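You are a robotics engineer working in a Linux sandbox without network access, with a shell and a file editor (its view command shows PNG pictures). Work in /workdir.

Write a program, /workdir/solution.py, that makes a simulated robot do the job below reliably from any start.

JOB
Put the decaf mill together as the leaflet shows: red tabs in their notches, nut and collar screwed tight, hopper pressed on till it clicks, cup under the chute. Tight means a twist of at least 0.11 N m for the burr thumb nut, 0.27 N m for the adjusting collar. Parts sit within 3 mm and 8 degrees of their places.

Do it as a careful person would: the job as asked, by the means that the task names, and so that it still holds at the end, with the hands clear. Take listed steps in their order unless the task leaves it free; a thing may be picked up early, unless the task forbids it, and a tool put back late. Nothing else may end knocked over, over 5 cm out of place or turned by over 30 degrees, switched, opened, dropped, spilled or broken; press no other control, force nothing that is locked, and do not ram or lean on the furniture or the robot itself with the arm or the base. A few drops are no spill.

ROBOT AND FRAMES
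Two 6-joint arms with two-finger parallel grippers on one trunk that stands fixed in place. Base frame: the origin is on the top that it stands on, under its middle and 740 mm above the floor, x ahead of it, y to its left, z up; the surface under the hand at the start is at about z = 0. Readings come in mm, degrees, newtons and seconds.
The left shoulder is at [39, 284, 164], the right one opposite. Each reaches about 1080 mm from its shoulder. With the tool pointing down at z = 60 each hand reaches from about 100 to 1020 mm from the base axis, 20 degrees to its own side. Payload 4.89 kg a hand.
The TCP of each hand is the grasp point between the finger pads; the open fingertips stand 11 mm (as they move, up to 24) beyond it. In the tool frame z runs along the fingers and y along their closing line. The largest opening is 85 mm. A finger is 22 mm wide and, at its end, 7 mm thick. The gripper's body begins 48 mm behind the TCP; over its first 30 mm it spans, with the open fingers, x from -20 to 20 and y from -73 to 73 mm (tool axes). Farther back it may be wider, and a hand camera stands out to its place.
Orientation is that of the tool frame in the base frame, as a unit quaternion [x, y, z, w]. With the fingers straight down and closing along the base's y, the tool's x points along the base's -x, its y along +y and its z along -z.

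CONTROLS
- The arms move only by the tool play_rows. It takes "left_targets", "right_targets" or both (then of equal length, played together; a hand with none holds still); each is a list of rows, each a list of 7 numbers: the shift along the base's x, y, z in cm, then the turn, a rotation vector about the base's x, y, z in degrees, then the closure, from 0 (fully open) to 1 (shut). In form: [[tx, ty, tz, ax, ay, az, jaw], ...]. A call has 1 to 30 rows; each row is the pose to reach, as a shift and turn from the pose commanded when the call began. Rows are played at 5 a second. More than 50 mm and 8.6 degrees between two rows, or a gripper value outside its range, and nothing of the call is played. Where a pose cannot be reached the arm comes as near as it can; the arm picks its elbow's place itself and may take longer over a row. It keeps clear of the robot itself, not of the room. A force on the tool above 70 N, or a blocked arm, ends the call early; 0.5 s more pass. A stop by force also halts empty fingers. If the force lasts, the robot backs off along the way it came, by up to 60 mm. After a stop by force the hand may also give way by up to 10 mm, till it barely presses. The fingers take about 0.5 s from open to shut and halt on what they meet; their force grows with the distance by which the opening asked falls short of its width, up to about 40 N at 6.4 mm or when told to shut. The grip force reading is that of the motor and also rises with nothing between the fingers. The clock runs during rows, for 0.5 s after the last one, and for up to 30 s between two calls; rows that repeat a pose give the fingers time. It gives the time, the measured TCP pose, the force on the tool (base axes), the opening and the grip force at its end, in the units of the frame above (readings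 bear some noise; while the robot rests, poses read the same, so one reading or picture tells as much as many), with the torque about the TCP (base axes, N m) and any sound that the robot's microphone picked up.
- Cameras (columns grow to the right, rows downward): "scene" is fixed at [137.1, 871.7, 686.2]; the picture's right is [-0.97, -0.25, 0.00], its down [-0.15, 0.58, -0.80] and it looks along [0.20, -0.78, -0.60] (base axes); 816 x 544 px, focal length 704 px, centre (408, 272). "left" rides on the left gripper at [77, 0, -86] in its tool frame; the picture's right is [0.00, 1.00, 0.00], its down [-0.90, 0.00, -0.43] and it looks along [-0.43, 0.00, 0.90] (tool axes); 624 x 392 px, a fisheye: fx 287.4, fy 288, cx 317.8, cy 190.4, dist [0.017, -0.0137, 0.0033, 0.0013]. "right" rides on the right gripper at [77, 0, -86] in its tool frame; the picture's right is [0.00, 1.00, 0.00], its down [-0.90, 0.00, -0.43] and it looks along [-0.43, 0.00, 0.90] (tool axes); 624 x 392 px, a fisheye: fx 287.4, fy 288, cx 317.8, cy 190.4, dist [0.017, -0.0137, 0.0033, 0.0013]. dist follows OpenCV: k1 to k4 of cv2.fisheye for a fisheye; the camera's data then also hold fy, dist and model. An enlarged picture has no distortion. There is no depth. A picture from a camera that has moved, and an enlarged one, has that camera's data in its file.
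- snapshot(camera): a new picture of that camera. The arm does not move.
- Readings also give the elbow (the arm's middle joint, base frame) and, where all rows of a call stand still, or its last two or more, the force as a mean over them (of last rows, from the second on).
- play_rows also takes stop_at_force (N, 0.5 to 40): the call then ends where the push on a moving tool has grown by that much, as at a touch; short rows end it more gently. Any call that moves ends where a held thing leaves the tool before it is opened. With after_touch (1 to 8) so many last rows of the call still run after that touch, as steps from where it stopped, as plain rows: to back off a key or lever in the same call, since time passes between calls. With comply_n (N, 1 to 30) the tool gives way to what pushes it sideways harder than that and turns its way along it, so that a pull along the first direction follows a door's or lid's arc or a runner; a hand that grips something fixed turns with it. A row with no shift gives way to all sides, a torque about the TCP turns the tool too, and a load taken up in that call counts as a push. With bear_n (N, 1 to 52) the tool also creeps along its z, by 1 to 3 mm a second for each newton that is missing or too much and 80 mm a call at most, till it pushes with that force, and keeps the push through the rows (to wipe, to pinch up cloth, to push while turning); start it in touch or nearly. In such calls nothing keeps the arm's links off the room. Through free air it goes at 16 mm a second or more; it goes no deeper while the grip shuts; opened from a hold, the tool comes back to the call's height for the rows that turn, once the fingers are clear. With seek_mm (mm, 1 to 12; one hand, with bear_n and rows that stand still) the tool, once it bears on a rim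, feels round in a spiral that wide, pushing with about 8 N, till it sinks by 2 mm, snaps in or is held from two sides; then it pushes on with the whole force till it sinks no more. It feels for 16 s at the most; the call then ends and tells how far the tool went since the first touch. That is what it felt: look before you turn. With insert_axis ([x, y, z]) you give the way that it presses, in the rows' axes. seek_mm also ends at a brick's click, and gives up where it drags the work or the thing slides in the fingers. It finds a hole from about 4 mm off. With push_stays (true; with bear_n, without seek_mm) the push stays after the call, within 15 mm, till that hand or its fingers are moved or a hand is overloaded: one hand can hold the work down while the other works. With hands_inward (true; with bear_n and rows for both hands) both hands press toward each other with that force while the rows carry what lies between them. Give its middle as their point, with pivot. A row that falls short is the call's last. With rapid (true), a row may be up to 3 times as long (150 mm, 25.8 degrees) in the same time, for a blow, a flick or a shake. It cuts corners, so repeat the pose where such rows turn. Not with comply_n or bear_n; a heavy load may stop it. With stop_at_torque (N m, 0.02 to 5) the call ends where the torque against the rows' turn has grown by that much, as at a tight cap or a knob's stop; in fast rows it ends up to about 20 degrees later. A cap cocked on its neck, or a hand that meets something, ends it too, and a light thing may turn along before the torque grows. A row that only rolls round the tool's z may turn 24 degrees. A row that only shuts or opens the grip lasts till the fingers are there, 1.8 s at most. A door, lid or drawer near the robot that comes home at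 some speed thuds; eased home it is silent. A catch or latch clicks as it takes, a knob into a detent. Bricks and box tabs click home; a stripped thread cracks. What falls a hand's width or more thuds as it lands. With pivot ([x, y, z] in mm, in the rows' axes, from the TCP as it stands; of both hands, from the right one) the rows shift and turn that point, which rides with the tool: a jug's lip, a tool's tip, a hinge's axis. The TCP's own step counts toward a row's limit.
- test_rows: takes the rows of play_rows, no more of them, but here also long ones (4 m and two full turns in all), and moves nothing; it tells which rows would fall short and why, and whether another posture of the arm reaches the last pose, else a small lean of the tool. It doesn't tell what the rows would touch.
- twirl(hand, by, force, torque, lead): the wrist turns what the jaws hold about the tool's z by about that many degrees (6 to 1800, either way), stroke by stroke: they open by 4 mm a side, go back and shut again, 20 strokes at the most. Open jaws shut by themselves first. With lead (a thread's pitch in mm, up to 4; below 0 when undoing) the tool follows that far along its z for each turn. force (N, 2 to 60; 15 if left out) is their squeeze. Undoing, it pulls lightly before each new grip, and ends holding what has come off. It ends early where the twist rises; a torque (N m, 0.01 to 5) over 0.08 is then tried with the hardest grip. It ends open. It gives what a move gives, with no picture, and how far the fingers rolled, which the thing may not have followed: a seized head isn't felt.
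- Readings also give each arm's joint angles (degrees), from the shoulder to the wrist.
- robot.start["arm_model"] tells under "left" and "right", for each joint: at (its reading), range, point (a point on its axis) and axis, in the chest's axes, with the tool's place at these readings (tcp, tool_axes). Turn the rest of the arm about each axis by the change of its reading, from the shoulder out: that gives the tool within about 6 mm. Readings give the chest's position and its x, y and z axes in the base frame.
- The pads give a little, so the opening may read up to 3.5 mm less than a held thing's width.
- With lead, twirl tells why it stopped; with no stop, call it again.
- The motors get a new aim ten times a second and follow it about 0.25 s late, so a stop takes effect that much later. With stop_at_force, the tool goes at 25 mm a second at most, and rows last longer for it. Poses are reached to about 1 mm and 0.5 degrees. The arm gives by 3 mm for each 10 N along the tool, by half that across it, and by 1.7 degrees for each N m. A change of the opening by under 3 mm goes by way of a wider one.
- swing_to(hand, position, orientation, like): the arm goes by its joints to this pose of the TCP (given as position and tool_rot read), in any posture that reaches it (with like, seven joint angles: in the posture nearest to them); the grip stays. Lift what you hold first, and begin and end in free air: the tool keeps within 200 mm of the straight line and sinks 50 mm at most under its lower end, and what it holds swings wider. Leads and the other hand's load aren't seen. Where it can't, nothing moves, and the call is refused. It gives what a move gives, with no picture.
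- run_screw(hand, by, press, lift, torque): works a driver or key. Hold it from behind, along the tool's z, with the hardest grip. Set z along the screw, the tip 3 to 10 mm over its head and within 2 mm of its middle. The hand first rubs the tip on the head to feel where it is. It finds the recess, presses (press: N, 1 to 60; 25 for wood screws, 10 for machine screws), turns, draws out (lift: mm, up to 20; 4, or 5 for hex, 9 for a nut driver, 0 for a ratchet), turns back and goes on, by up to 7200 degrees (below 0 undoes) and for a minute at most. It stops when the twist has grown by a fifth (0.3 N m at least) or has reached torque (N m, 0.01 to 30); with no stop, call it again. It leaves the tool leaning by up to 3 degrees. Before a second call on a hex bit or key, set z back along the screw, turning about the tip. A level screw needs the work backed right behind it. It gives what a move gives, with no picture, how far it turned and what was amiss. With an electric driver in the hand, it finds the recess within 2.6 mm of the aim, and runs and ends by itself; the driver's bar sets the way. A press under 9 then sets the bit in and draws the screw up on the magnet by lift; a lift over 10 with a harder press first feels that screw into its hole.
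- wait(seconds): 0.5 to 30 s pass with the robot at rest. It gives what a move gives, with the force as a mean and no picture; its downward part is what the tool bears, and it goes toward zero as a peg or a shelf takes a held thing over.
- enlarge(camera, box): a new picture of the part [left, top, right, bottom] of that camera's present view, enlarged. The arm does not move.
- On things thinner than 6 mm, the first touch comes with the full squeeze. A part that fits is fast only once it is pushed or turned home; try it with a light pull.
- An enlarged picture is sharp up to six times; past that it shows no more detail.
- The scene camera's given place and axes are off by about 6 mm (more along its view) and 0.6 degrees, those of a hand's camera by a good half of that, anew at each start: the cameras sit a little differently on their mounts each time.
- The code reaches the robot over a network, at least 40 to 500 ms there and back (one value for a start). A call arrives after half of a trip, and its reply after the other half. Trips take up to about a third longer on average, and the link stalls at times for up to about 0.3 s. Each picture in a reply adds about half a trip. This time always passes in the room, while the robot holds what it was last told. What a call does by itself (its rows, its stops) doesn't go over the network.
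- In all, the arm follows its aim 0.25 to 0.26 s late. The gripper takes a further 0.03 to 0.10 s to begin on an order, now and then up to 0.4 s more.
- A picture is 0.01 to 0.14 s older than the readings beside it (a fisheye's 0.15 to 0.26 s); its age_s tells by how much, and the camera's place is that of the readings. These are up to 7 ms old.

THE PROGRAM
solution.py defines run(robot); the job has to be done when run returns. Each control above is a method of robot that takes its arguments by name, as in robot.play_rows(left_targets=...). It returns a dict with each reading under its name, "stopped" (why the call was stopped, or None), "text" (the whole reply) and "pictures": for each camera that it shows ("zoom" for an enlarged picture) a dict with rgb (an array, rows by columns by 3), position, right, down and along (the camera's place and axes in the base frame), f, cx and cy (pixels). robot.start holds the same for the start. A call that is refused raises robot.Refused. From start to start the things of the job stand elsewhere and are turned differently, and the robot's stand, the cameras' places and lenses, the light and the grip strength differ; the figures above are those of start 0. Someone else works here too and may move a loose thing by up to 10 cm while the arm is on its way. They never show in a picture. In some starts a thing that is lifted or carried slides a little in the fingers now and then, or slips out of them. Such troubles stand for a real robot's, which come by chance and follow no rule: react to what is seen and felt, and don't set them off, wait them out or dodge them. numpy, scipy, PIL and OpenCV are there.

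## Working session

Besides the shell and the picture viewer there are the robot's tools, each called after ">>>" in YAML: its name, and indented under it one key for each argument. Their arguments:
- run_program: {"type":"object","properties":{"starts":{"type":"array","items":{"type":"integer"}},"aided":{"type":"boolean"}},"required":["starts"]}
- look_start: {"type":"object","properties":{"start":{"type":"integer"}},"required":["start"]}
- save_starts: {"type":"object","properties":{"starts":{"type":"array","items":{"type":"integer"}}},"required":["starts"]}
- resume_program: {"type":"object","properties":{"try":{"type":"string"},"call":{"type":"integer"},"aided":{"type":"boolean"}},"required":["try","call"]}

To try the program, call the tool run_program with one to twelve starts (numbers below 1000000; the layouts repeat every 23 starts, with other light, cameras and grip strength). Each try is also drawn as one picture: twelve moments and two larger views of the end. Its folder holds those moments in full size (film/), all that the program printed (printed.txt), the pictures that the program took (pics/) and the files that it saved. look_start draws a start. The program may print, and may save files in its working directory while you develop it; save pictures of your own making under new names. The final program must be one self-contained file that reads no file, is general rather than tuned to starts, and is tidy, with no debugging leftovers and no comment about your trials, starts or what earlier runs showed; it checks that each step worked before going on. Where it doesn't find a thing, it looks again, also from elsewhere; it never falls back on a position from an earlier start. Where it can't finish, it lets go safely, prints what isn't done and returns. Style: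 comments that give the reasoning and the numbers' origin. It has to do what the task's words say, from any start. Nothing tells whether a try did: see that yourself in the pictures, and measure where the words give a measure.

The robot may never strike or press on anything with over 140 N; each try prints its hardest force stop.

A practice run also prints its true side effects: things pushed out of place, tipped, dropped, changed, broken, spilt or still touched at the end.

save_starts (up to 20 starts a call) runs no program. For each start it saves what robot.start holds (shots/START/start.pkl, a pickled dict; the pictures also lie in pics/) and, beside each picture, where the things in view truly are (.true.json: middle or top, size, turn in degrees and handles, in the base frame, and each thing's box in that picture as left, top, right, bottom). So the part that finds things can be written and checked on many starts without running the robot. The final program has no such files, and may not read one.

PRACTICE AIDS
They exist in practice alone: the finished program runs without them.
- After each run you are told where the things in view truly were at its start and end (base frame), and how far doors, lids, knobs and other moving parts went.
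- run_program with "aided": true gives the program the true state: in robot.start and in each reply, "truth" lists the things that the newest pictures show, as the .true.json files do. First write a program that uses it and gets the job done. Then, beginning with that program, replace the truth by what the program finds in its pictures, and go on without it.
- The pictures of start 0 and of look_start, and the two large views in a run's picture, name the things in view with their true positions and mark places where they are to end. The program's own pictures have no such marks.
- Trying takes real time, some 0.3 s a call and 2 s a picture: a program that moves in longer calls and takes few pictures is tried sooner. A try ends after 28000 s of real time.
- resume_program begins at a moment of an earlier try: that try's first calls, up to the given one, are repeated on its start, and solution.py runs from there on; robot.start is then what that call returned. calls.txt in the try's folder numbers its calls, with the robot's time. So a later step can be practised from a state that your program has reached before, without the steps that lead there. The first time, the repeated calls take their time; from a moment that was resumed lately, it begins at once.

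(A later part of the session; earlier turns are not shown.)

```bash
cd /workdir && wc -l src/*.py dev/*.py && cat dev/build.sh && cat src/1_basics.py src/2a_shape.py
```

```text
    98 src/1_basics.py
   100 src/2a_shape.py
    96 src/2b_parts.py
   192 src/3_vision.py
    94 src/3b_search.py
   131 src/4_kinematics.py
   287 src/5_rig.py
   346 src/6_scene.py
   428 src/7_job.py
    53 dev/base.py
    15 dev/c1.py
    20 dev/c2.py
    24 dev/c3.py
    25 dev/cov.py
     6 dev/d0.py
    12 dev/d1.py
    12 dev/d2.py
    26 dev/d3.py
    22 dev/d4.py
    12 dev/d5.py
    17 dev/d6.py
    14 dev/d7.py
     6 dev/e0.py
    23 dev/e1.py
     8 dev/e2.py
    29 dev/e3.py
    15 dev/e4.py
    14 dev/e5.py
    24 dev/e6.py
    13 dev/e7.py
    14 dev/e8.py
    18 dev/g1.py
    28 dev/g2.py
    55 dev/harness.py
    20 dev/ho.py
   209 dev/j1.py
    21 dev/k1.py
   122 dev/lib.py
    23 dev/m1.py
    19 dev/m2.py
    25 dev/m3.py
    15 dev/ortho.py
    10 dev/p1.py
    13 dev/p2.py
    22 dev/p3.py
    10 dev/p4.py
    18 dev/prof.py
    23 dev/r1.py
    20 dev/r2.py
    29 dev/r3.py
    11 dev/s1.py
    16 dev/sheet.py
    13 dev/t1.py
    28 dev/t2.py
    50 dev/t3.py
    32 dev/t4.py
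    14 dev/t5.py
    14 dev/tile.py
  3054 total
#!/bin/bash
cd /workdir; for f in src/[1-7]*.py "$@"; do cat $f; done > solution.py; python3 -m py_compile solution.py
import contextlib
import itertools

import cv2
import numpy as np
from scipy.spatial.transform import Rotation

HANDS = ("left", "right")
X, Y, Z = np.eye(3)
DOWN = np.diag([-1.0, 1.0, -1.0])  # fingers down, closing along y, camera on the robot's side


class Trouble(Exception):
    """A step did not work out. The message says what was seen or felt."""


class NoWay(Trouble):
    """No clear path was found; nothing has moved."""


def other(hand):
    return HANDS[hand == "left"]


def norm(v):
    return float(np.linalg.norm(v))


def unit(v):
    return np.asarray(v, float) / (np.linalg.norm(v, axis=-1, keepdims=True) + 1e-12)


def turn(vector):
    """Rotation matrix of a rotation vector in degrees."""
    return cv2.Rodrigues(np.radians(np.asarray(vector, float)))[0]


def turn_of(matrix):
    """Rotation vector, in degrees, of a rotation matrix."""
    return Rotation.from_matrix(matrix).as_rotvec(degrees=True)


def swing(a, b):
    """The shortest rotation that takes direction a to direction b."""
    a, b = unit(a), unit(b)
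    axis = np.cross(a, b)
    if norm(axis) < 1e-9:
        return np.eye(3) if a @ b > 0 else turn(180 * unit(np.cross(a, [0.3, 0.5, 0.8])))
    return turn(unit(axis) * np.degrees(np.arctan2(norm(axis), a @ b)))


def angle(a, b):
    return float(np.degrees(np.arccos(np.clip(unit(a) @ unit(b), -1, 1))))


def wrap(degrees, period=360):
    return (degrees + period / 2) % period - period / 2


def heading(v):
    return float(np.degrees(np.arctan2(v[1], v[0])))


def circle(radius, z, count, start=0.0):
    a = np.linspace(0, 2 * np.pi, count, endpoint=False) + start
    return np.column_stack([radius * np.cos(a), radius * np.sin(a), np.full(count, z)])


class Pose:
    """A rigid placement: `a @ b` chains two, `a(points)` maps points."""

    def __init__(self, p=(0, 0, 0), R=None):
        self.p = np.array(p, float)
        self.R = np.eye(3) if R is None else np.array(R, float)

    def __matmul__(self, inner):
        return Pose(self(inner.p), self.R @ inner.R)

    def __call__(self, points):
        return np.asarray(points, float) @ self.R.T + self.p

    def inverse(self):
        return Pose(-self.p @ self.R, self.R.T)

    def shifted(self, by):
        return Pose(self.p + by, self.R)

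    def turned(self, rotation, about):
        return Pose(about + rotation @ (self.p - about), rotation @ self.R)

    def toward(self, goal, share):
        return Pose(self.p + share * (goal.p - self.p), turn(share * turn_of(goal.R @ self.R.T)) @ self.R)

    @property
    def axis(self):
        return self.R[:, 2]


# ---------------------------------------------------------------------------------------------
# Shapes. All sizes are in mm, measured on enlarged pictures of the parts; z = 0 is the foot.
# ---------------------------------------------------------------------------------------------

class Shape:
    """Turned sections, plus straight edges and boxes, with the edges that they show to an eye.

    sections: outlines of (radius, z) corners, which hide what lies behind them
    rims:     circles (radius, z) that show as edges
    walls:    (radius, z, radius, z) of cylinders and cones whose outline shows
    lines:    straight edges, as two points;  boxes: (low corner, high corner), which hide too"""

    GRID = 0.25

    def __init__(self, sections=(), rims=(), walls=(), lines=(), boxes=()):
        self.sections, self.rims, self.walls = list(sections), list(rims), list(walls)
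        self.lines, self.boxes = list(lines), [np.array(b, float) for b in boxes]
        corners = np.array([c for s in self.sections for c in s] + self.rims + [(0, 0)], float)
        self.radius, self.height = corners.max(axis=0)
        solid = np.zeros((int(self.height / self.GRID) + 6, int(self.radius / self.GRID) + 4), np.uint8)
        for section in self.sections:
            cv2.fillPoly(solid, [np.round(np.array(section) / self.GRID + [0, 2]).astype(np.int32)], 1)
        self.solid = cv2.erode(solid, np.ones((5, 5), np.uint8)) > 0  # so that no edge hides itself
        points, tangents, numbers = [], [], []
        for number, (radius, z) in enumerate(self.rims):
            points.append(circle(radius, z, int(24 + 2 * radius), start=number))
            tangents.append(np.cross(Z, points[-1]) / radius)
            numbers += [number] * len(points[-1])
        for number, ends in enumerate(self.lines, len(self.rims)):
            points.append(self._along(*np.array(ends, float)))
            tangents.append(np.tile(unit(np.subtract(ends[1], ends[0])), (len(points[-1]), 1)))
            numbers += [number] * len(points[-1])
        self.fixed = np.vstack(points), np.vstack(tangents), np.array(numbers, int)
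        self.span = np.linalg.norm(self.fixed[0] - Z * self.height / 2, axis=1).max()

    @staticmethod
    def _along(a, b):
        count = int(np.clip(norm(b - a) / 2, 3, 24))
        return a + (b - a) * (np.arange(count)[:, None] + 0.5) / count

    def hides(self, points, eye):
        """Which points (in the shape's frame) lie behind the shape."""
        hidden = hidden_by(self.boxes, points, eye)
        if self.sections and len(points):
            rays = unit(eye - points)
            # March along each ray through the ball that holds the sections.
            low = min(z for section in self.sections for _, z in section)
            middle, size = Z * (low + self.height) / 2, np.hypot(self.radius, (self.height - low) / 2)
            nearest = np.sum((middle - points) * rays, axis=1)
            way = np.maximum(nearest - size, 0.4)[:, None] + np.arange(0, 2 * size, 0.9)
            x, y, z = (points[:, k, None] + way * rays[:, k, None] for k in range(3))
            rows = np.clip(z / self.GRID + 2.5, 0, self.solid.shape[0] - 1).astype(int)
            columns = np.minimum(np.hypot(x, y) / self.GRID + 0.5, self.solid.shape[1] - 1).astype(int)
            hidden |= self.solid[rows, columns].any(axis=1)
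        return hidden

    def edges(self, eye, most=9999):
        """Points, tangents and edge numbers of all that an eye (in the shape's frame) sees."""
        points, tangents, numbers = ([part] for part in self.fixed)
        out, bearing = np.hypot(eye[0], eye[1]) + 1e-6, np.arctan2(eye[1], eye[0])
        for number, (r0, z0, r1, z1) in enumerate(self.walls, len(self.rims) + len(self.lines)):
            # A cone's outline is where the ray from the eye touches it.
            cosine = (r0 + (r1 - r0) / (z1 - z0) * (eye[2] - z0)) / out
            for a in bearing + np.arccos(cosine) * np.array([-1, 1]) if abs(cosine) < 0.95 else ():
                radial = np.array([np.cos(a), np.sin(a), 0])
                ends = r0 * radial + z0 * Z, r1 * radial + z1 * Z
                points.append(self._along(*ends))
                tangents.append(np.tile(unit(ends[1] - ends[0]), (len(points[-1]), 1)))
                numbers.append(np.full(len(points[-1]), number))
        total = sum(map(len, numbers))
        some = np.linspace(0, total - 1, min(total, most)).astype(int)
        points, tangents, numbers = np.vstack(points)[some], np.vstack(tangents)[some], np.concatenate(numbers)[some]
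        endways = np.abs(np.sum(unit(eye - points) * tangents, axis=1)) > 0.97
        keep = ~self.hides(points, eye) & ~endways
        return points[keep], tangents[keep], numbers[keep]

    def resting(self, axis):
        """Its pose when it lies on z = 0 with its axis this way and its middle over the origin."""
        radii, heights = np.transpose(self.rims)
        lowest = np.min(heights * axis[2] - radii * np.hypot(axis[0], axis[1]))
        return Pose([*(-axis[:2] * self.height / 2), -lowest], swing(Z, axis))


def tip_reach(gap):
    """How far the fingertips stand beyond the TCP at an opening (found by touching the table)."""
    return float(np.interp(gap, [0, 17, 34, 51, 68.7, 85], [24.0, 24.1, 22.8, 20.5, 16.5, 10.8]))


def finger_boxes(gap):
    """The pads, their backs, the links and the palm, in the tool frame, a little too large."""
    tip, inner = tip_reach(gap), gap / 2
    boxes = [((-20, -40, -80), (20, 40, -46))]
    for side in (-1, 1):
        for half, y0, y1, z0, z1 in ((11.5, inner - 0.3, inner + 8, tip - 39, tip + 0.7),
                                     (9, inner, inner + 14, tip - 45, tip - 5),
                                     (20, min(inner, 14), inner + 32, -60, tip - 36)):
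            boxes.append(((-half, min(side * y0, side * y1), z0), (half, max(side * y0, side * y1), z1)))
    return np.array(boxes, float)
```

```bash
cd /workdir && cat src/2b_parts.py src/3_vision.py
```

```text
def tube(inner, outer, z0, z1):
    return [(inner, z0), (outer, z0), (outer, z1), (inner, z1)]


class Part:
    """shape:  as it stands on the table, the way up that it is fitted
    skin:   a circle (radius, z) within it, where its colour is read
    colour: its lightness and warmth against the table's (see `tone`), and their spreads
    grip:   height of the fingertips above its foot, and the opening that it then reads
    entry:  height of its foot above the table where it meets the close fit that guides it
    seat:   height of its foot above the table once it is on the mill"""

    def __init__(self, title, shape, skin, colour, grip, entry, seat):
        self.title, self.shape, self.entry, self.seat = title, shape, entry, seat
        self.skin = circle(*skin, count=10)
        self.tone, self.tone_spread = np.reshape(colour, (2, 2))
        self.tips, self.width = grip
        self.middle = Z * shape.height / 2
        # The least share of its edges that a true match shows; clear plastic has faint ones.
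        self.clear = 0.35 if shape.sections else 0.17
        outline = shape.rims + [end for wall in shape.walls for end in (wall[:2], wall[2:])]
        self.waist = Z * np.mean([z for radius, z in outline if radius > shape.radius - 1.2])  # where it is widest


PARTS = {  # in the leaflet's order
    "sweeper": Part("grounds sweeper", Shape(
        [tube(4.3, 21.5, 0, 2.6), tube(4.3, 8, 0, 13.7)],
        [(21.6, 0.8), (21.6, 2.3), (8, 13.5), (4.35, 13.7), (5.5, 0)], [(8, 6, 8, 13.5)]),
        skin=(14, 1.5), colour=(0, -0.13, 0.25, 0.06), grip=(7.5, 15.7), entry=167, seat=125),
    "cone": Part("cone burr", Shape(
        [[(4.3, 0), (15, 0), (14, 9.5), (8.7, 18), (4.3, 18)]],
        [(15.1, 0.3), (8.7, 18), (4.35, 18), (4.35, 0)], [(15.1, 0, 14, 9.5), (14, 9.5, 8.7, 18)]),
        skin=(9, 7), colour=(-0.6, -0.18, 0.3, 0.09), grip=(3, 28), entry=167, seat=139),
    "nut": Part("burr thumb nut", Shape(
        [[(4.2, 0), (9.4, 0), (9.4, 11), (8, 13.2), (4, 14.4), (0, 14.6), (0, 11), (4.2, 11)]],
        [(9.4, 0.1), (9.1, 10.9), (7.9, 13.2), (4.3, 0), (4, 14.4)], [(9.4, 0, 9.4, 11)]),
        skin=(5, 7), colour=(-0.25, 0.55, 0.4, 0.15), grip=(3.5, 18.4), entry=167, seat=157),
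    "ring": Part("ring burr", Shape(
        [tube(17, 22.4, 0, 35.6), tube(17, 27.4, 5.6, 10.7)],
        [(22.3, 35.2), (16.9, 35.6), (27.4, 10.6), (27.4, 5.8), (22.3, 0.4), (16.9, 0)], [(22.4, 11, 22.4, 35)]),
        skin=(20, 20), colour=(-0.96, -0.15, 0.3, 0.1), grip=(18, 43.6), entry=136, seat=131),
    "collar": Part("adjusting collar", Shape(
        [tube(28.3, 29.9, 0, 17.6), tube(23, 29.9, 13.7, 17.6)],
        [(29.9, 17.4), (23, 17.5), (29.9, 0.3), (23, 13.7), (28.3, 0)], [(29.9, 0, 29.9, 17.4)]),
        skin=(27, 16), colour=(-0.05, -0.15, 0.45, 0.09), grip=(6, 59.4), entry=153, seat=129),
    "seal": Part("hopper seal", Shape(
        [tube(22.7, 27.5, 1, 8), tube(23.6, 26.6, 0, 9)],
        [(27.6, 7.8), (27.6, 0.8), (26.8, 9), (23.6, 9.1), (22.9, 1)], [(27.6, 1, 27.6, 8)]),
        skin=(24.6, 5), colour=(-0.5, 0.82, 0.35, 0.22), grip=(2.5, 53.5), entry=167, seat=147),
    "hopper": Part("small hopper", Shape(  # clear plastic: it hides nothing
        [], [(39, 72), (37, 71.8), (25.1, 0), (23.3, 0.2), (37.1, 38), (23.3, 13.7)],
        [(39, 38, 39, 72), (25.1, 14, 39, 38), (25.1, 0, 25.1, 14)]),
        skin=(31, 27), colour=(-0.55, 0.1, 0.2, 0.1), grip=(50, 79), entry=167, seat=156),
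    "lid": Part("small hopper lid", Shape(
        [tube(0, 36, 0, 7), tube(0, 41, 6.7, 9.2), tube(0, 11, 7, 26.5)],
        [(41.1, 9.1), (41.1, 7.4), (11, 25.6), (36, 0.5)], [(11, 9.5, 11, 25.6)]),
        skin=(25, 7), colour=(-0.9, -0.19, 0.35, 0.07), grip=(13, 22.4), entry=228, seat=221),
    "cup": Part("grounds cup", Shape(
        [tube(25.6, 27, 0, 55), tube(0, 27, 0, 1.6)],
        [(26.9, 55), (25.9, 55), (27.1, 1.6), (25.6, 1.6)], [(27.1, 1.5, 27.1, 55)]),
        skin=(26, 30), colour=(-0.42, -0.11, 0.28, 0.12), grip=(30, 53.2), entry=19, seat=14),
}
TAB = (27.5, 3.0, 17)  # the ring's two red tabs, on its y axis: radius, height, width in degrees

# The mill's frame: origin on the table under the shaft, x toward the chute, notches on the y axis.
PLATE, BODY = ((-60, -54.3, 0), (128, 54.3, 14)), ((-55, -50, 0), (45, 50, 125))
CHUTE = ((40, -13, 83), (77, 13, 121))
HOLDER = 82.0  # from the shaft to the middle of the cup's place


def mill_shape(fitted=(), outline=False):
    """The burr seat and shaft with the parts now on them; with `outline` also plate and chute."""
    sections = [tube(23, 28, 124.8, 136.1), [(0, 125), (4, 125), (4, 165.8), (2.8, 167), (0, 167)]]
    rims, walls = [(23, 136.1), (27.95, 136.1), (2.85, 167), (28, 124.8)], [(4, 135, 4, 155)]
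    lines = [((x, s * 23.2, 136.1), (x, s * 27.2, 136.1)) for x in (-5, 5) for s in (-1, 1)]
    for part in (PARTS[name] for name in fitted if name != "cup"):
        sections += [np.add(section, (0, part.seat)) for section in part.shape.sections]
        rims += [(radius, z + part.seat) for radius, z in part.shape.rims]
        walls += [np.add(wall, (0, part.seat, 0, part.seat)) for wall in part.shape.walls]
    if outline:
        lines += [((x, -48, z), (x, 48, z)) for x in (-60, 128) for z in (1, 13.2)]
        lines += [((x, s * 54.3, z), (x + 86, s * 54.3, z)) for x in (-54, 36) for s in (-1, 1) for z in (1, 13.2)]
        lines += [((46, s * 12.7, 119), (75.5, s * 12.7, 98)) for s in (-1, 1)] + [((75.5, -12, 98), (75.5, 12, 98))]
    return Shape(sections, rims, walls, lines, [np.add(box, [[0.5, 0.5, 0], [-0.5, -0.5, -1]]) for box in (PLATE, BODY)])


# The boards that most parts lie on, and the leaflet: an easel whose face, with its printed grid,
# leans back at 59 degrees from the middle of its lower edge.
BOARD_BOX = ((-125, -105, 0), (125, 105, 8))
BOARD = Shape(lines=[((s * 125, -100, 7), (s * 125, 100, 7)) for s in (-1, 1)]
              + [((-120, s * 105, 7), (120, s * 105, 7)) for s in (-1, 1)])
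FACE, FACE_BOX = Pose(R=turn(-59 * Y)), ((0, -212, -165), (308, 212, 3))
LEAFLET = Shape(lines=[FACE([(up, -202, 0), (up, 202, 0)]) for up in (0, 8, 95, 183, 271)]
                + [FACE([(8, y, 0), (271, y, 0)]) for y in (-210, -202, -101, 0, 101, 202, 210)])

# ---------------------------------------------------------------------------------------------
# Seeing: the edges of a shape are laid over enlarged pictures and moved till they match.
# ---------------------------------------------------------------------------------------------

def camera_pose(data):
    axes = np.column_stack([data["right"], data["down"], data["along"]])
    return Pose(data["position"], Rotation.from_matrix(axes).as_matrix())


class Picture:
    """An enlarged picture of a hand camera: a plain pinhole view."""

    def __init__(self, data, hand, mounts, tool, gap):
        self.hand, self.mounts, self.tool, self.gap = hand, mounts, tool, gap
        self.stated = camera_pose(data)
        self.f = data["f"]
        self.centre = np.array([data["cx"], data["cy"]]) - 0.5  # array indices count pixel middles
        self.rgb = np.asarray(data["rgb"])[..., :3]
        self.size = np.array(self.rgb.shape[1::-1])
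        self.open = np.ones(self.rgb.shape[:2], np.float32)  # 0 where known things block the view
        self._slopes, self.fields = {}, {}

    def blank(self, points):
        """Leave out of searches the part of the picture that these points span."""
        pixels, depth = self.project(points)
        if np.any(depth > 20):
            cv2.fillConvexPoly(self.open, cv2.convexHull(np.clip(pixels[depth > 20], -9000, 9000).astype(np.int32)), 0)
            self.fields = {}

    @property
    def eye(self):
        return self.stated @ self.mounts[self.hand]

    def project(self, points):
        """Pixels and depths of points of the base frame."""
        q = self.eye.inverse()(points)
        depth = np.maximum(q[..., 2], 1.0)
        return self.centre + self.f * q[..., :2] / depth[..., None], depth

    def shows(self, points, margin=4):
        pixels, depth = self.project(points)
        inside = (depth > 30) & np.all((pixels > margin) & (pixels < self.size - margin), axis=-1)
        local = self.tool.inverse()
        return inside & ~hidden_by(finger_boxes(self.gap), local(points), local(self.eye.p))

    def colours(self, points):
        return sample(self.rgb, self.project(points)[0]).astype(float)

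    def slopes(self, blur):
        """Gradients (x and y of each colour), scaled so that a clean edge reads as its step.

        They are of the logarithm, so that edges count alike on black and on white parts and in
        any light; the 25 added keeps the grain of the darkest pixels from counting."""
        level = int(round(2 * np.log2(max(blur, 1.0))))
        if level not in self._slopes:
            sigma = 2 ** (level / 2)
            soft = cv2.GaussianBlur(np.log(self.rgb.astype(np.float32) + 25), (0, 0), sigma)
            scale = np.hypot(sigma, 1.0) * np.sqrt(2 * np.pi) / 8
            self._slopes = dict(list(self._slopes.items())[-1:])  # they are large: keep two sets
            self._slopes[level] = [cv2.Sobel(soft, -1, 1 - k, k, scale=scale) for k in (0, 1)]
        return self._slopes[level]

    def contrast(self, pixels, normals, blur):
        """How strong an edge runs square to `normals` at `pixels`; slanting ones count less."""
        gx, gy = (sample(g, pixels) for g in self.slopes(blur))
        nx, ny = (normals[..., k, None].astype(np.float32) for k in (0, 1))
        across = np.sqrt(np.mean((gx * nx + gy * ny) ** 2, axis=-1))
        along = np.sqrt(np.mean((gy * nx - gx * ny) ** 2, axis=-1))
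        return np.maximum(across - 0.7 * along, 0)


def sample(image, pixels):
    flat = np.asarray(pixels, np.float32).reshape(-1, 2)
    rows = np.resize(flat, (-(-len(flat) // 512) or 1, 512, 2))  # remap wants a 2-D map
    values = cv2.remap(image, rows, None, cv2.INTER_LINEAR, borderMode=cv2.BORDER_REPLICATE)
    return values.reshape(-1, *image.shape[2:])[:len(flat)].reshape(np.shape(pixels)[:-1] + image.shape[2:])


def hidden_by(boxes, points, eye):
    """Which points have one of the boxes (low corner, high corner) between them and the eye."""
    hidden = np.zeros(np.shape(points)[:-1], bool)
    rays = eye - points
    rays = np.where(np.abs(rays) < 1e-6, 1e-6, rays)
    for low, high in boxes:
        a, b = (low - points) / rays, (high - points) / rays
        enter, leave = np.minimum(a, b).max(axis=-1), np.maximum(a, b).min(axis=-1)
        hidden |= (leave > np.maximum(enter, 0)) & (enter < 1)
    return hidden


def visible_edges(picture, shape, pose, covers=()):
    """The shape's edge points that the picture shows: places, pixel normals, edge numbers."""
    eye = picture.eye.p
    points, tangents, numbers = shape.edges(pose.inverse()(eye))
    points, tangents = pose(points), tangents @ pose.R.T
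    keep = picture.shows(points)
    for cover, place in covers:
        keep &= ~cover.hides(place.inverse()(points), place.inverse()(eye))
    points, tangents = points[keep], tangents[keep]
    along = unit(picture.project(points + 0.1 * tangents)[0] - picture.project(points)[0])
    return points, along[:, ::-1] * [1, -1], numbers[keep]


FAINT = 0.06  # an edge of this contrast (6 % in brightness) counts half


class Match:
    """For each visible edge point of a shape, the three best picture edges within `reach` mm."""

    def __init__(self, picture, shape, pose, reach, covers=()):
        self.picture, self.sure = picture, False
        points, self.normals, self.numbers = visible_edges(picture, shape, pose, covers)
        self.local = pose.inverse()(points)
        self.pixels, depth = picture.project(points)
        self.grain = float(np.mean(depth)) / picture.f if len(depth) else 1.0  # mm a pixel
        span = max(reach / self.grain, 2.5)
        steps = np.linspace(-span, span, 21)
        across = self.normals[:, None]
        strength = picture.contrast(self.pixels[:, None] + steps[:, None] * across, across, span / 7)
        before, here, after = strength[:, :-2], strength[:, 1:-1], strength[:, 2:]
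        peaks = np.where((here > before) & (here >= after), here, 0)
        between = 0.5 * (after - before) / np.maximum(2 * here - before - after, 1e-6)
        places = steps[1:-1] + np.clip(between, -1, 1) * (steps[1] - steps[0])
        best = np.argsort(-peaks, axis=1)[:, :3]
        peaks = np.take_along_axis(peaks, best, 1)
        self.offsets = np.take_along_axis(places, best, 1)
        self.trust = peaks ** 2 / (peaks ** 2 + FAINT ** 2) * np.sqrt(peaks / (peaks[:, :1] + 1e-6))

    def misfit(self, pose, slack):
        """Each point's way (mm) to its likeliest edge, the weight of that, and how it moves."""
        points = pose(self.local)
        pixels, depth = self.picture.project(points)
        moved = np.sum((pixels - self.pixels) * self.normals, axis=1)
        gaps = (self.offsets - moved[:, None]) * self.grain
        width = np.inf if self.sure else max(slack, 0.8 * self.grain)
        weights = self.trust * np.exp(-0.5 * (gaps / width) ** 2)
        rows, best = np.arange(len(gaps)), weights.argmax(axis=1)
        outward = np.sum((pixels - self.picture.centre) * self.normals, axis=1) / self.picture.f
        slope = np.column_stack([self.normals, -outward]) @ self.picture.eye.R.T
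        slope *= (self.grain * self.picture.f / depth)[:, None]
        return gaps[rows, best], weights[rows, best], points, slope

    def settled(self, pose):
        """Keep only the edges that `pose` matches, and hold to them however the pose changes."""
        gaps, weights, points, _ = self.misfit(pose, 0.2)
        self.pixels, self.sure = self.picture.project(points)[0], True
        self.offsets, self.trust = gaps[:, None] / self.grain, weights[:, None]
        return self


class Fit:
    """A fitted pose, and the share of the shape's edges that the pictures bear out."""

    def __init__(self, pose, matches):
        self.pose, self.matches = pose, matches
        shares = np.concatenate([m.misfit(pose, 0.25)[1] for m in matches])
        self.support = float(shares.sum() / (len(shares) + 5))
        self.merit = float(np.sum(shares - 0.2))  # to rank poses by: 0.2 is what chance gives


def improve(matches, pose, prior, spread, slack, with_mount=False):
    """One Gauss-Newton step. `spread` is how far the pose may be off `prior` beforehand: mm along
    its own x, y, z, then degrees about them. With `with_mount` the camera's mount is fitted too;
    the task says that it is off by some 3 mm, more along the view, and 0.35 degrees."""
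    mounts, hand = matches[0].picture.mounts, matches[0].picture.hand
    stiffness = 1 / np.array([*spread, 2.5, 2.5, 6, 0.35, 0.35, 0.35], float) ** 2
    off = [(pose.p - prior.p) @ pose.R, turn_of(prior.R.T @ pose.R), mounts[hand].p, turn_of(mounts[hand].R)]
    normal, pull = np.diag(stiffness), -stiffness * np.concatenate(off)
    for match in matches:
        gaps, weights, points, slope = match.misfit(pose, slack)
        rows = np.hstack([sign * way @ frame.R for frame, sign in ((pose, 1), (match.picture.eye, -with_mount))
                          for way in (slope, np.radians(np.cross(points - frame.p, slope)))])
        # Neighbouring points err alike: a picture is worth about 60 independent ones.
        weights = weights * min(1, 60 / max(len(gaps), 1)) / max(slack, match.grain) ** 2
        normal += rows.T @ (rows * weights[:, None])
        pull += rows.T @ (gaps * weights)
    step = np.linalg.solve(normal, pull)
    if with_mount:
        mounts[hand] = mounts[hand] @ Pose(step[6:9], turn(step[9:]))
    return pose @ Pose(step[:3], turn(step[3:6]))


def fit(pictures, shape, pose, spread, reaches=(2.4, 1.2, 0.6), covers=(), prior=None):
    """Robust least squares from `pose`, searching ever nearer to the edges."""
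    prior = prior or pose
    for reach in reaches:
        matches = [Match(p, shape, pose, reach, covers) for p in pictures]
        for slack in reach * np.array([0.6, 0.5, 0.4, 0.3, 0.3]):
            pose = improve(matches, pose, prior, spread, slack)
    return Fit(pose, matches)
```

```bash
cd /workdir && cat src/3b_search.py src/4_kinematics.py
```

```text
def edge_field(picture, blur):
    """Edge directions as doubled-angle vectors of length 0 to 1, spread over `blur` pixels, and
    a third layer that is 0 where the view is blocked. Clutter cancels out in such a field."""
    level = int(round(2 * np.log2(max(blur, 1.5))))
    if 0 not in picture.fields:
        gx, gy = picture.slopes(1.4)
        strength = np.mean(gx * gx + gy * gy, axis=-1, keepdims=True) + FAINT ** 2
        picture.fields[0] = np.dstack([np.mean(gx * gx - gy * gy, axis=-1), np.mean(2 * gx * gy, axis=-1)]) / strength
    if level not in picture.fields:
        sigma, open_ = 2 ** (level / 2), picture.open[..., None]
        field = cv2.GaussianBlur(picture.fields[0] * open_, (0, 0), sigma) * np.float32(np.hypot(1, sigma / 1.5))
        field /= np.sqrt(0.5 + np.sum(field ** 2, axis=-1, keepdims=True))
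        picture.fields[level] = np.dstack([field * open_, open_])
    return picture.fields[level]


def scan(pictures, shape, R, places, slack):
    """How well (-1 to 1) the pictures bear out the shape, turned by R, at each of many places."""
    total, seen = np.zeros((2, len(places)))
    tiles = (places[:, :2] - places[:, :2].min(axis=0)) // 170 @ [1, 100]
    for picture in pictures:
        eye = picture.eye
        pixels, depths = picture.project(places + R[:, 2] * shape.height / 2)
        spare = 0.7 * shape.span * picture.f / depths[:, None]
        in_view = np.all((pixels > -spare) & (pixels < picture.size + spare), axis=1) & (depths > 60)
        for tile in np.unique(tiles[in_view]):  # within a tile the shape looks much the same
            here = np.flatnonzero(in_view & (tiles == tile))
            pose = eye.inverse() @ Pose(places[here].mean(axis=0), R)  # in the camera's frame
            points, tangents, _ = shape.edges(pose.inverse().p, 72)
            if len(points) < 8:
                continue
            points, tangents = pose(points), tangents @ pose.R.T
            tx, ty = unit(tangents[:, :2] * points[:, 2:] - points[:, :2] * tangents[:, 2:]).T
            shifts = (eye.inverse()(places[here]) - pose.p).astype(np.float32)
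            x, y, z = (shifts[:, k, None] + points[:, k].astype(np.float32) for k in range(3))
            scale, centre = np.float32(picture.f) / np.maximum(z, 30), picture.centre.astype(np.float32)
            field = edge_field(picture, slack * picture.f / np.median(depths[in_view]))
            read = cv2.remap(field, x * scale + centre[0], y * scale + centre[1], cv2.INTER_LINEAR)
            weights = np.zeros((len(points), 3, 2), np.float32)
            weights[:, 0, 0], weights[:, 1, 0], weights[:, 2, 1] = ty * ty - tx * tx, -2 * tx * ty, 1
            sums = read.reshape(len(here), -1) @ weights.reshape(-1, 2) / len(points)
            total[here] += sums[:, 0]
            seen[here] += sums[:, 1]
    return total / (seen + 0.4)  # what is hardly in view cannot score high


def grid(middle, reach, step):
    """Places on a level grid, up to `reach` (one number, or one for x and one for y) from the middle."""
    xs, ys = (step * np.arange(-(r // step), r // step + 1) for r in np.broadcast_to(reach, 2))
    return np.array([(x, y, 0) for x in xs for y in ys], float) + middle


def directions(tilts, apart):
    """Unit vectors at these angles from the vertical, some `apart` degrees from each other."""
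    return [axis for tilt in np.radians(tilts)
            for axis in circle(np.sin(tilt), np.cos(tilt), max(round(360 * np.sin(tilt) / apart), 1))]


def spun(yaws):
    return [Pose(R=turn(yaw * Z)) for yaw in yaws]


def best_places(pictures, shape, stances, places, slack, count=1, apart=20, bonus=None):
    """Scores and poses of the best matches of a shape, put in each stance (a pose) at each place.

    They are `apart` in mm, a right angle between the axes counting as 40 mm; `bonus` adds to a score."""
    scores, poses = [], []
    for stance in stances:
        edges = scan(pictures, shape, stance.R, places + stance.p, slack)
        top = np.argsort(-edges)[:len(places) // 30 + 5]
        scores.append(edges[top] + (bonus(stance.R, places[top] + stance.p) if bonus else 0))
        poses += [(stance, place) for place in places[top]]
    scores, found = np.concatenate(scores), []
    marks = np.array([(*place[:2], *(28 * stance.axis)) for stance, place in poses])
    while len(found) < count and scores.max() > -1:
        k = scores.argmax()
        found.append((float(scores[k]), poses[k][0].shifted(poses[k][1])))
        scores[np.linalg.norm(marks - marks[k], axis=1) < apart] = -1
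    return found


def pin_down(pictures, shape, pose, spread=(2, 2, 2, 5, 5, 0.01), covers=()):
    """From a match that is some 2 mm and 7 degrees off to a close fit."""
    middle = pose(Z * shape.height / 2)
    stances = [pose.turned(pose.R @ swing(Z, axis) @ pose.R.T, middle) for axis in directions((0, 3.5, 7), 3.6)]
    cube = np.vstack([grid(z * Z, 2.1, 1) for z in (-1.5, 0, 1.5)])
    return fit(pictures, shape, best_places(pictures, shape, stances, cube, 0.65)[0][1], spread, covers=covers)


def tone(rgb):
    """Lightness and warmth (red against blue), as logarithms: a camera's cast only shifts them."""
    logs = np.log(np.asarray(rgb, np.float32) + 25)
    return np.stack([logs.mean(axis=-1), logs[..., 0] - logs[..., 2]], axis=-1)

# ---------------------------------------------------------------------------------------------
# The arms' geometry. The robot keeps clear of itself but not of the room, so paths are checked
# here. Lengths are those of robot.start["arm_model"]; the right arm mirrors the left one.
# Joints: base, shoulder, elbow, three of the wrist.
# ---------------------------------------------------------------------------------------------

BASE = np.array([60.0, 420.0, 164.0])
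UPPER_ARM, FOREARM, WRIST, HAND = 425.0, 392.0, 100.0, 242.0
UPPER_ARM_SIDE, FOREARM_SIDE, WRIST_SIDE = 138.0, 7.0, 134.0  # offsets from the base axis
MIRROR = {"left": np.array([1.0, 1, 1]), "right": np.array([1.0, -1, 1])}
# The joints' ranges less 5 degrees; the middle wrist joint also keeps off its singular 0.
LOWEST = np.array([-165.0, -90, 12, -61, 18, -170])
HIGHEST = np.array([165.0, 107, 159, 268, 162, 170])


def links(joints):
    """For rows of joint angles of a left arm: its sideways axis, joint centres and tool frames."""
    q = np.radians(np.atleast_2d(joints)).T[:, :, None]
    ahead = np.cos(q[0]) * X - np.sin(q[0]) * Y
    side = np.sin(q[0]) * X + np.cos(q[0]) * Y

    def leaning(a):
        return np.sin(a) * ahead + np.cos(a) * Z

    elbow = BASE + UPPER_ARM * leaning(q[1])
    wrist = elbow + FOREARM * leaning(q[1] + q[2])
    pitch = q[1] + q[2] - q[3] + np.pi / 2
    neck = leaning(pitch)
    palm = wrist - WRIST_SIDE * side + WRIST * neck
    z = np.sin(q[4]) * leaning(pitch + np.pi / 2) - np.cos(q[4]) * side
    x = -np.cos(q[5]) * neck + np.sin(q[5]) * np.cross(z, neck)
    return side, elbow, wrist, palm, palm + HAND * z, np.stack([x, np.cross(z, x), z], axis=-1)


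def tool_at(hand, joints):
    place, axes = (part[0] for part in links(joints)[-2:])
    flip = MIRROR[hand]
    return Pose(place * flip, flip[:, None] * axes * flip)


def joints_for(hand, tool):
    """Joint angles for a tool pose, in the posture that the arms start in; None if out of reach."""
    flip = MIRROR[hand]
    x, _, z = (flip[:, None] * tool.R * flip).T
    palm = tool.p * flip - HAND * z - BASE
    out = np.hypot(palm[0], palm[1])
    if out < WRIST_SIDE + 5:
        return None
    pan = np.arctan2(palm[1], palm[0]) + np.arcsin(WRIST_SIDE / out)
    ahead, side = np.array([np.cos(pan), np.sin(pan), 0]), np.array([-np.sin(pan), np.cos(pan), 0])
    neck = unit(np.cross(z, side))
    r, h = (palm - WRIST * neck) @ ahead, (palm - WRIST * neck) @ Z
    cosine = (r * r + h * h - UPPER_ARM ** 2 - FOREARM ** 2) / (2 * UPPER_ARM * FOREARM)
    if abs(cosine) > 1:
        return None
    bend = np.arccos(cosine)
    lean = np.arctan2(r, h) - np.arctan2(FOREARM * np.sin(bend), UPPER_ARM + FOREARM * cosine)
    pitch = np.arctan2(neck @ ahead, neck @ Z)
    q = np.degrees([-pan, lean, bend, lean + bend - pitch + np.pi / 2, np.arccos(np.clip(-z @ side, -1, 1)),
                    np.arctan2(x @ np.cross(z, neck), -x @ neck)])
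    q[0], q[3] = wrap(q[0]), wrap(q[3] - 104) + 104
    return q if np.all((q >= LOWEST) & (q <= HIGHEST)) else None


def hand_balls(gap):
    """Balls (x, y, z, radius) in the tool frame that fill the gripper and its camera."""
    tip, inner = tip_reach(gap), gap / 2
    balls = [(0, 0, -140, 41), (0, 0, -112, 40), (78, 0, -92, 23), (50, 0, -108, 14), (-36, 0, -100, 22),
             (0, 0, -68, 21)]
    for s in (-1, 1):
        balls += [(x, s * (inner + 3.5), tip - z, 3.6) for x in (-7.5, 0, 7.5) for z in (3.5, 10, 18)]
        balls += [(x, s * (inner + 7), tip - z, 7.2) for x in (-4, 4) for z in (13, 24, 34)]
        balls += [(x, s * (inner + 8), tip - 46, 11) for x in (-9, 9)]
        balls += [(0, s * (inner + 19), tip - 50, 13), (0, s * (47 + gap / 8), tip - 72, 15),
                  (0, s * (52 + gap / 12), -84, 15), (0, s * 22, -72, 22)]
    return np.array(balls, float)


def part_balls(name, pose):
    """Two rings of balls that fill a part."""
    shape = PARTS[name].shape
    size = min(shape.radius, shape.height / 2, 12)
    centres = np.vstack([circle(shape.radius - size, z, 10) for z in (size, shape.height - size)])
    return np.column_stack([pose(centres), np.full(len(centres), 1.3 * size)])


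def arm_balls(hand, joints, carried):
    """Balls that fill the arm: centres (rows of joints, balls, 3), radii, and each one's link.

    Links: 0 shoulder, 1 upper arm, 2 elbow and forearm, 3 wrist, 4 what the tool frame carries."""
    side, elbow, wrist, palm, tcp, axes = links(joints)
    base, z = BASE + 0 * side, axes[:, :, 2]
    neck = wrist - WRIST_SIDE * side
    rods = ((0, base - 120 * Z, base + 10 * Z, 64, 4),
            (0, base - 40 * side, base - 150 * side, 63, 4),
            (1, base - UPPER_ARM_SIDE * side, elbow - UPPER_ARM_SIDE * side, 56, 10),
            (2, elbow - 150 * side, elbow - 10 * side, 63, 4),
            (2, elbow - FOREARM_SIDE * side, wrist - FOREARM_SIDE * side, 45, 10),
            (3, wrist + 12 * side, neck, 44, 4),
            (3, neck - 0.2 * (palm - neck), palm, 44, 4),
            (3, palm - 20 * z, palm + 70 * z, 43, 3))
    centres = [a[:, None] + (b - a)[:, None] * np.linspace(0, 1, n)[:, None] for _, a, b, _, n in rods]
    centres.append(tcp[:, None] + np.einsum("nij,bj->nbi", axes, carried[:, :3] * MIRROR[hand]))
    radii = np.concatenate([[r] * n for *_, r, n in rods] + [carried[:, 3]])
    link = np.concatenate([[k] * n for k, *_, n in rods] + [[4] * len(carried)])
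    return np.concatenate(centres, axis=1) * MIRROR[hand], radii, link


class Block:
    """An obstacle: a box between two corners, or with `round` the cylinder that fits in it."""

    def __init__(self, pose, low, high, round=False):
        self.local = (pose @ Pose(np.add(low, high) / 2)).inverse()
        self.half, self.round = np.subtract(high, low) / 2, round

    def distance(self, points):
        q = np.abs(self.local(points))
        if self.round:
            q = np.stack([np.hypot(q[..., 0], q[..., 1]), q[..., 2]], axis=-1)
        q = q - self.half[-q.shape[-1]:]
        return np.linalg.norm(np.maximum(q, 0), axis=-1) + np.minimum(q.max(axis=-1), 0)


# The camera mast on the trunk: foot, bracket, leaning pole and head.
MAST = [Block(Pose(), (-52, -52, 0), (52, 52, 95), round=True),
        Block(Pose(), (-105, -29, 85), (70, 29, 116)),
        Block(Pose((5, 0, 110), turn(-12.5 * Y)), (-22, -22, 0), (22, 22, 720), round=True),
        Block(Pose(), (-200, -70, 780), (-60, 70, 950))]
FEET = [Block(Pose((60, side * 420, 0)), (-76, -76, 0), (76, 76, 40), round=True) for side in (-1, 1)]
```

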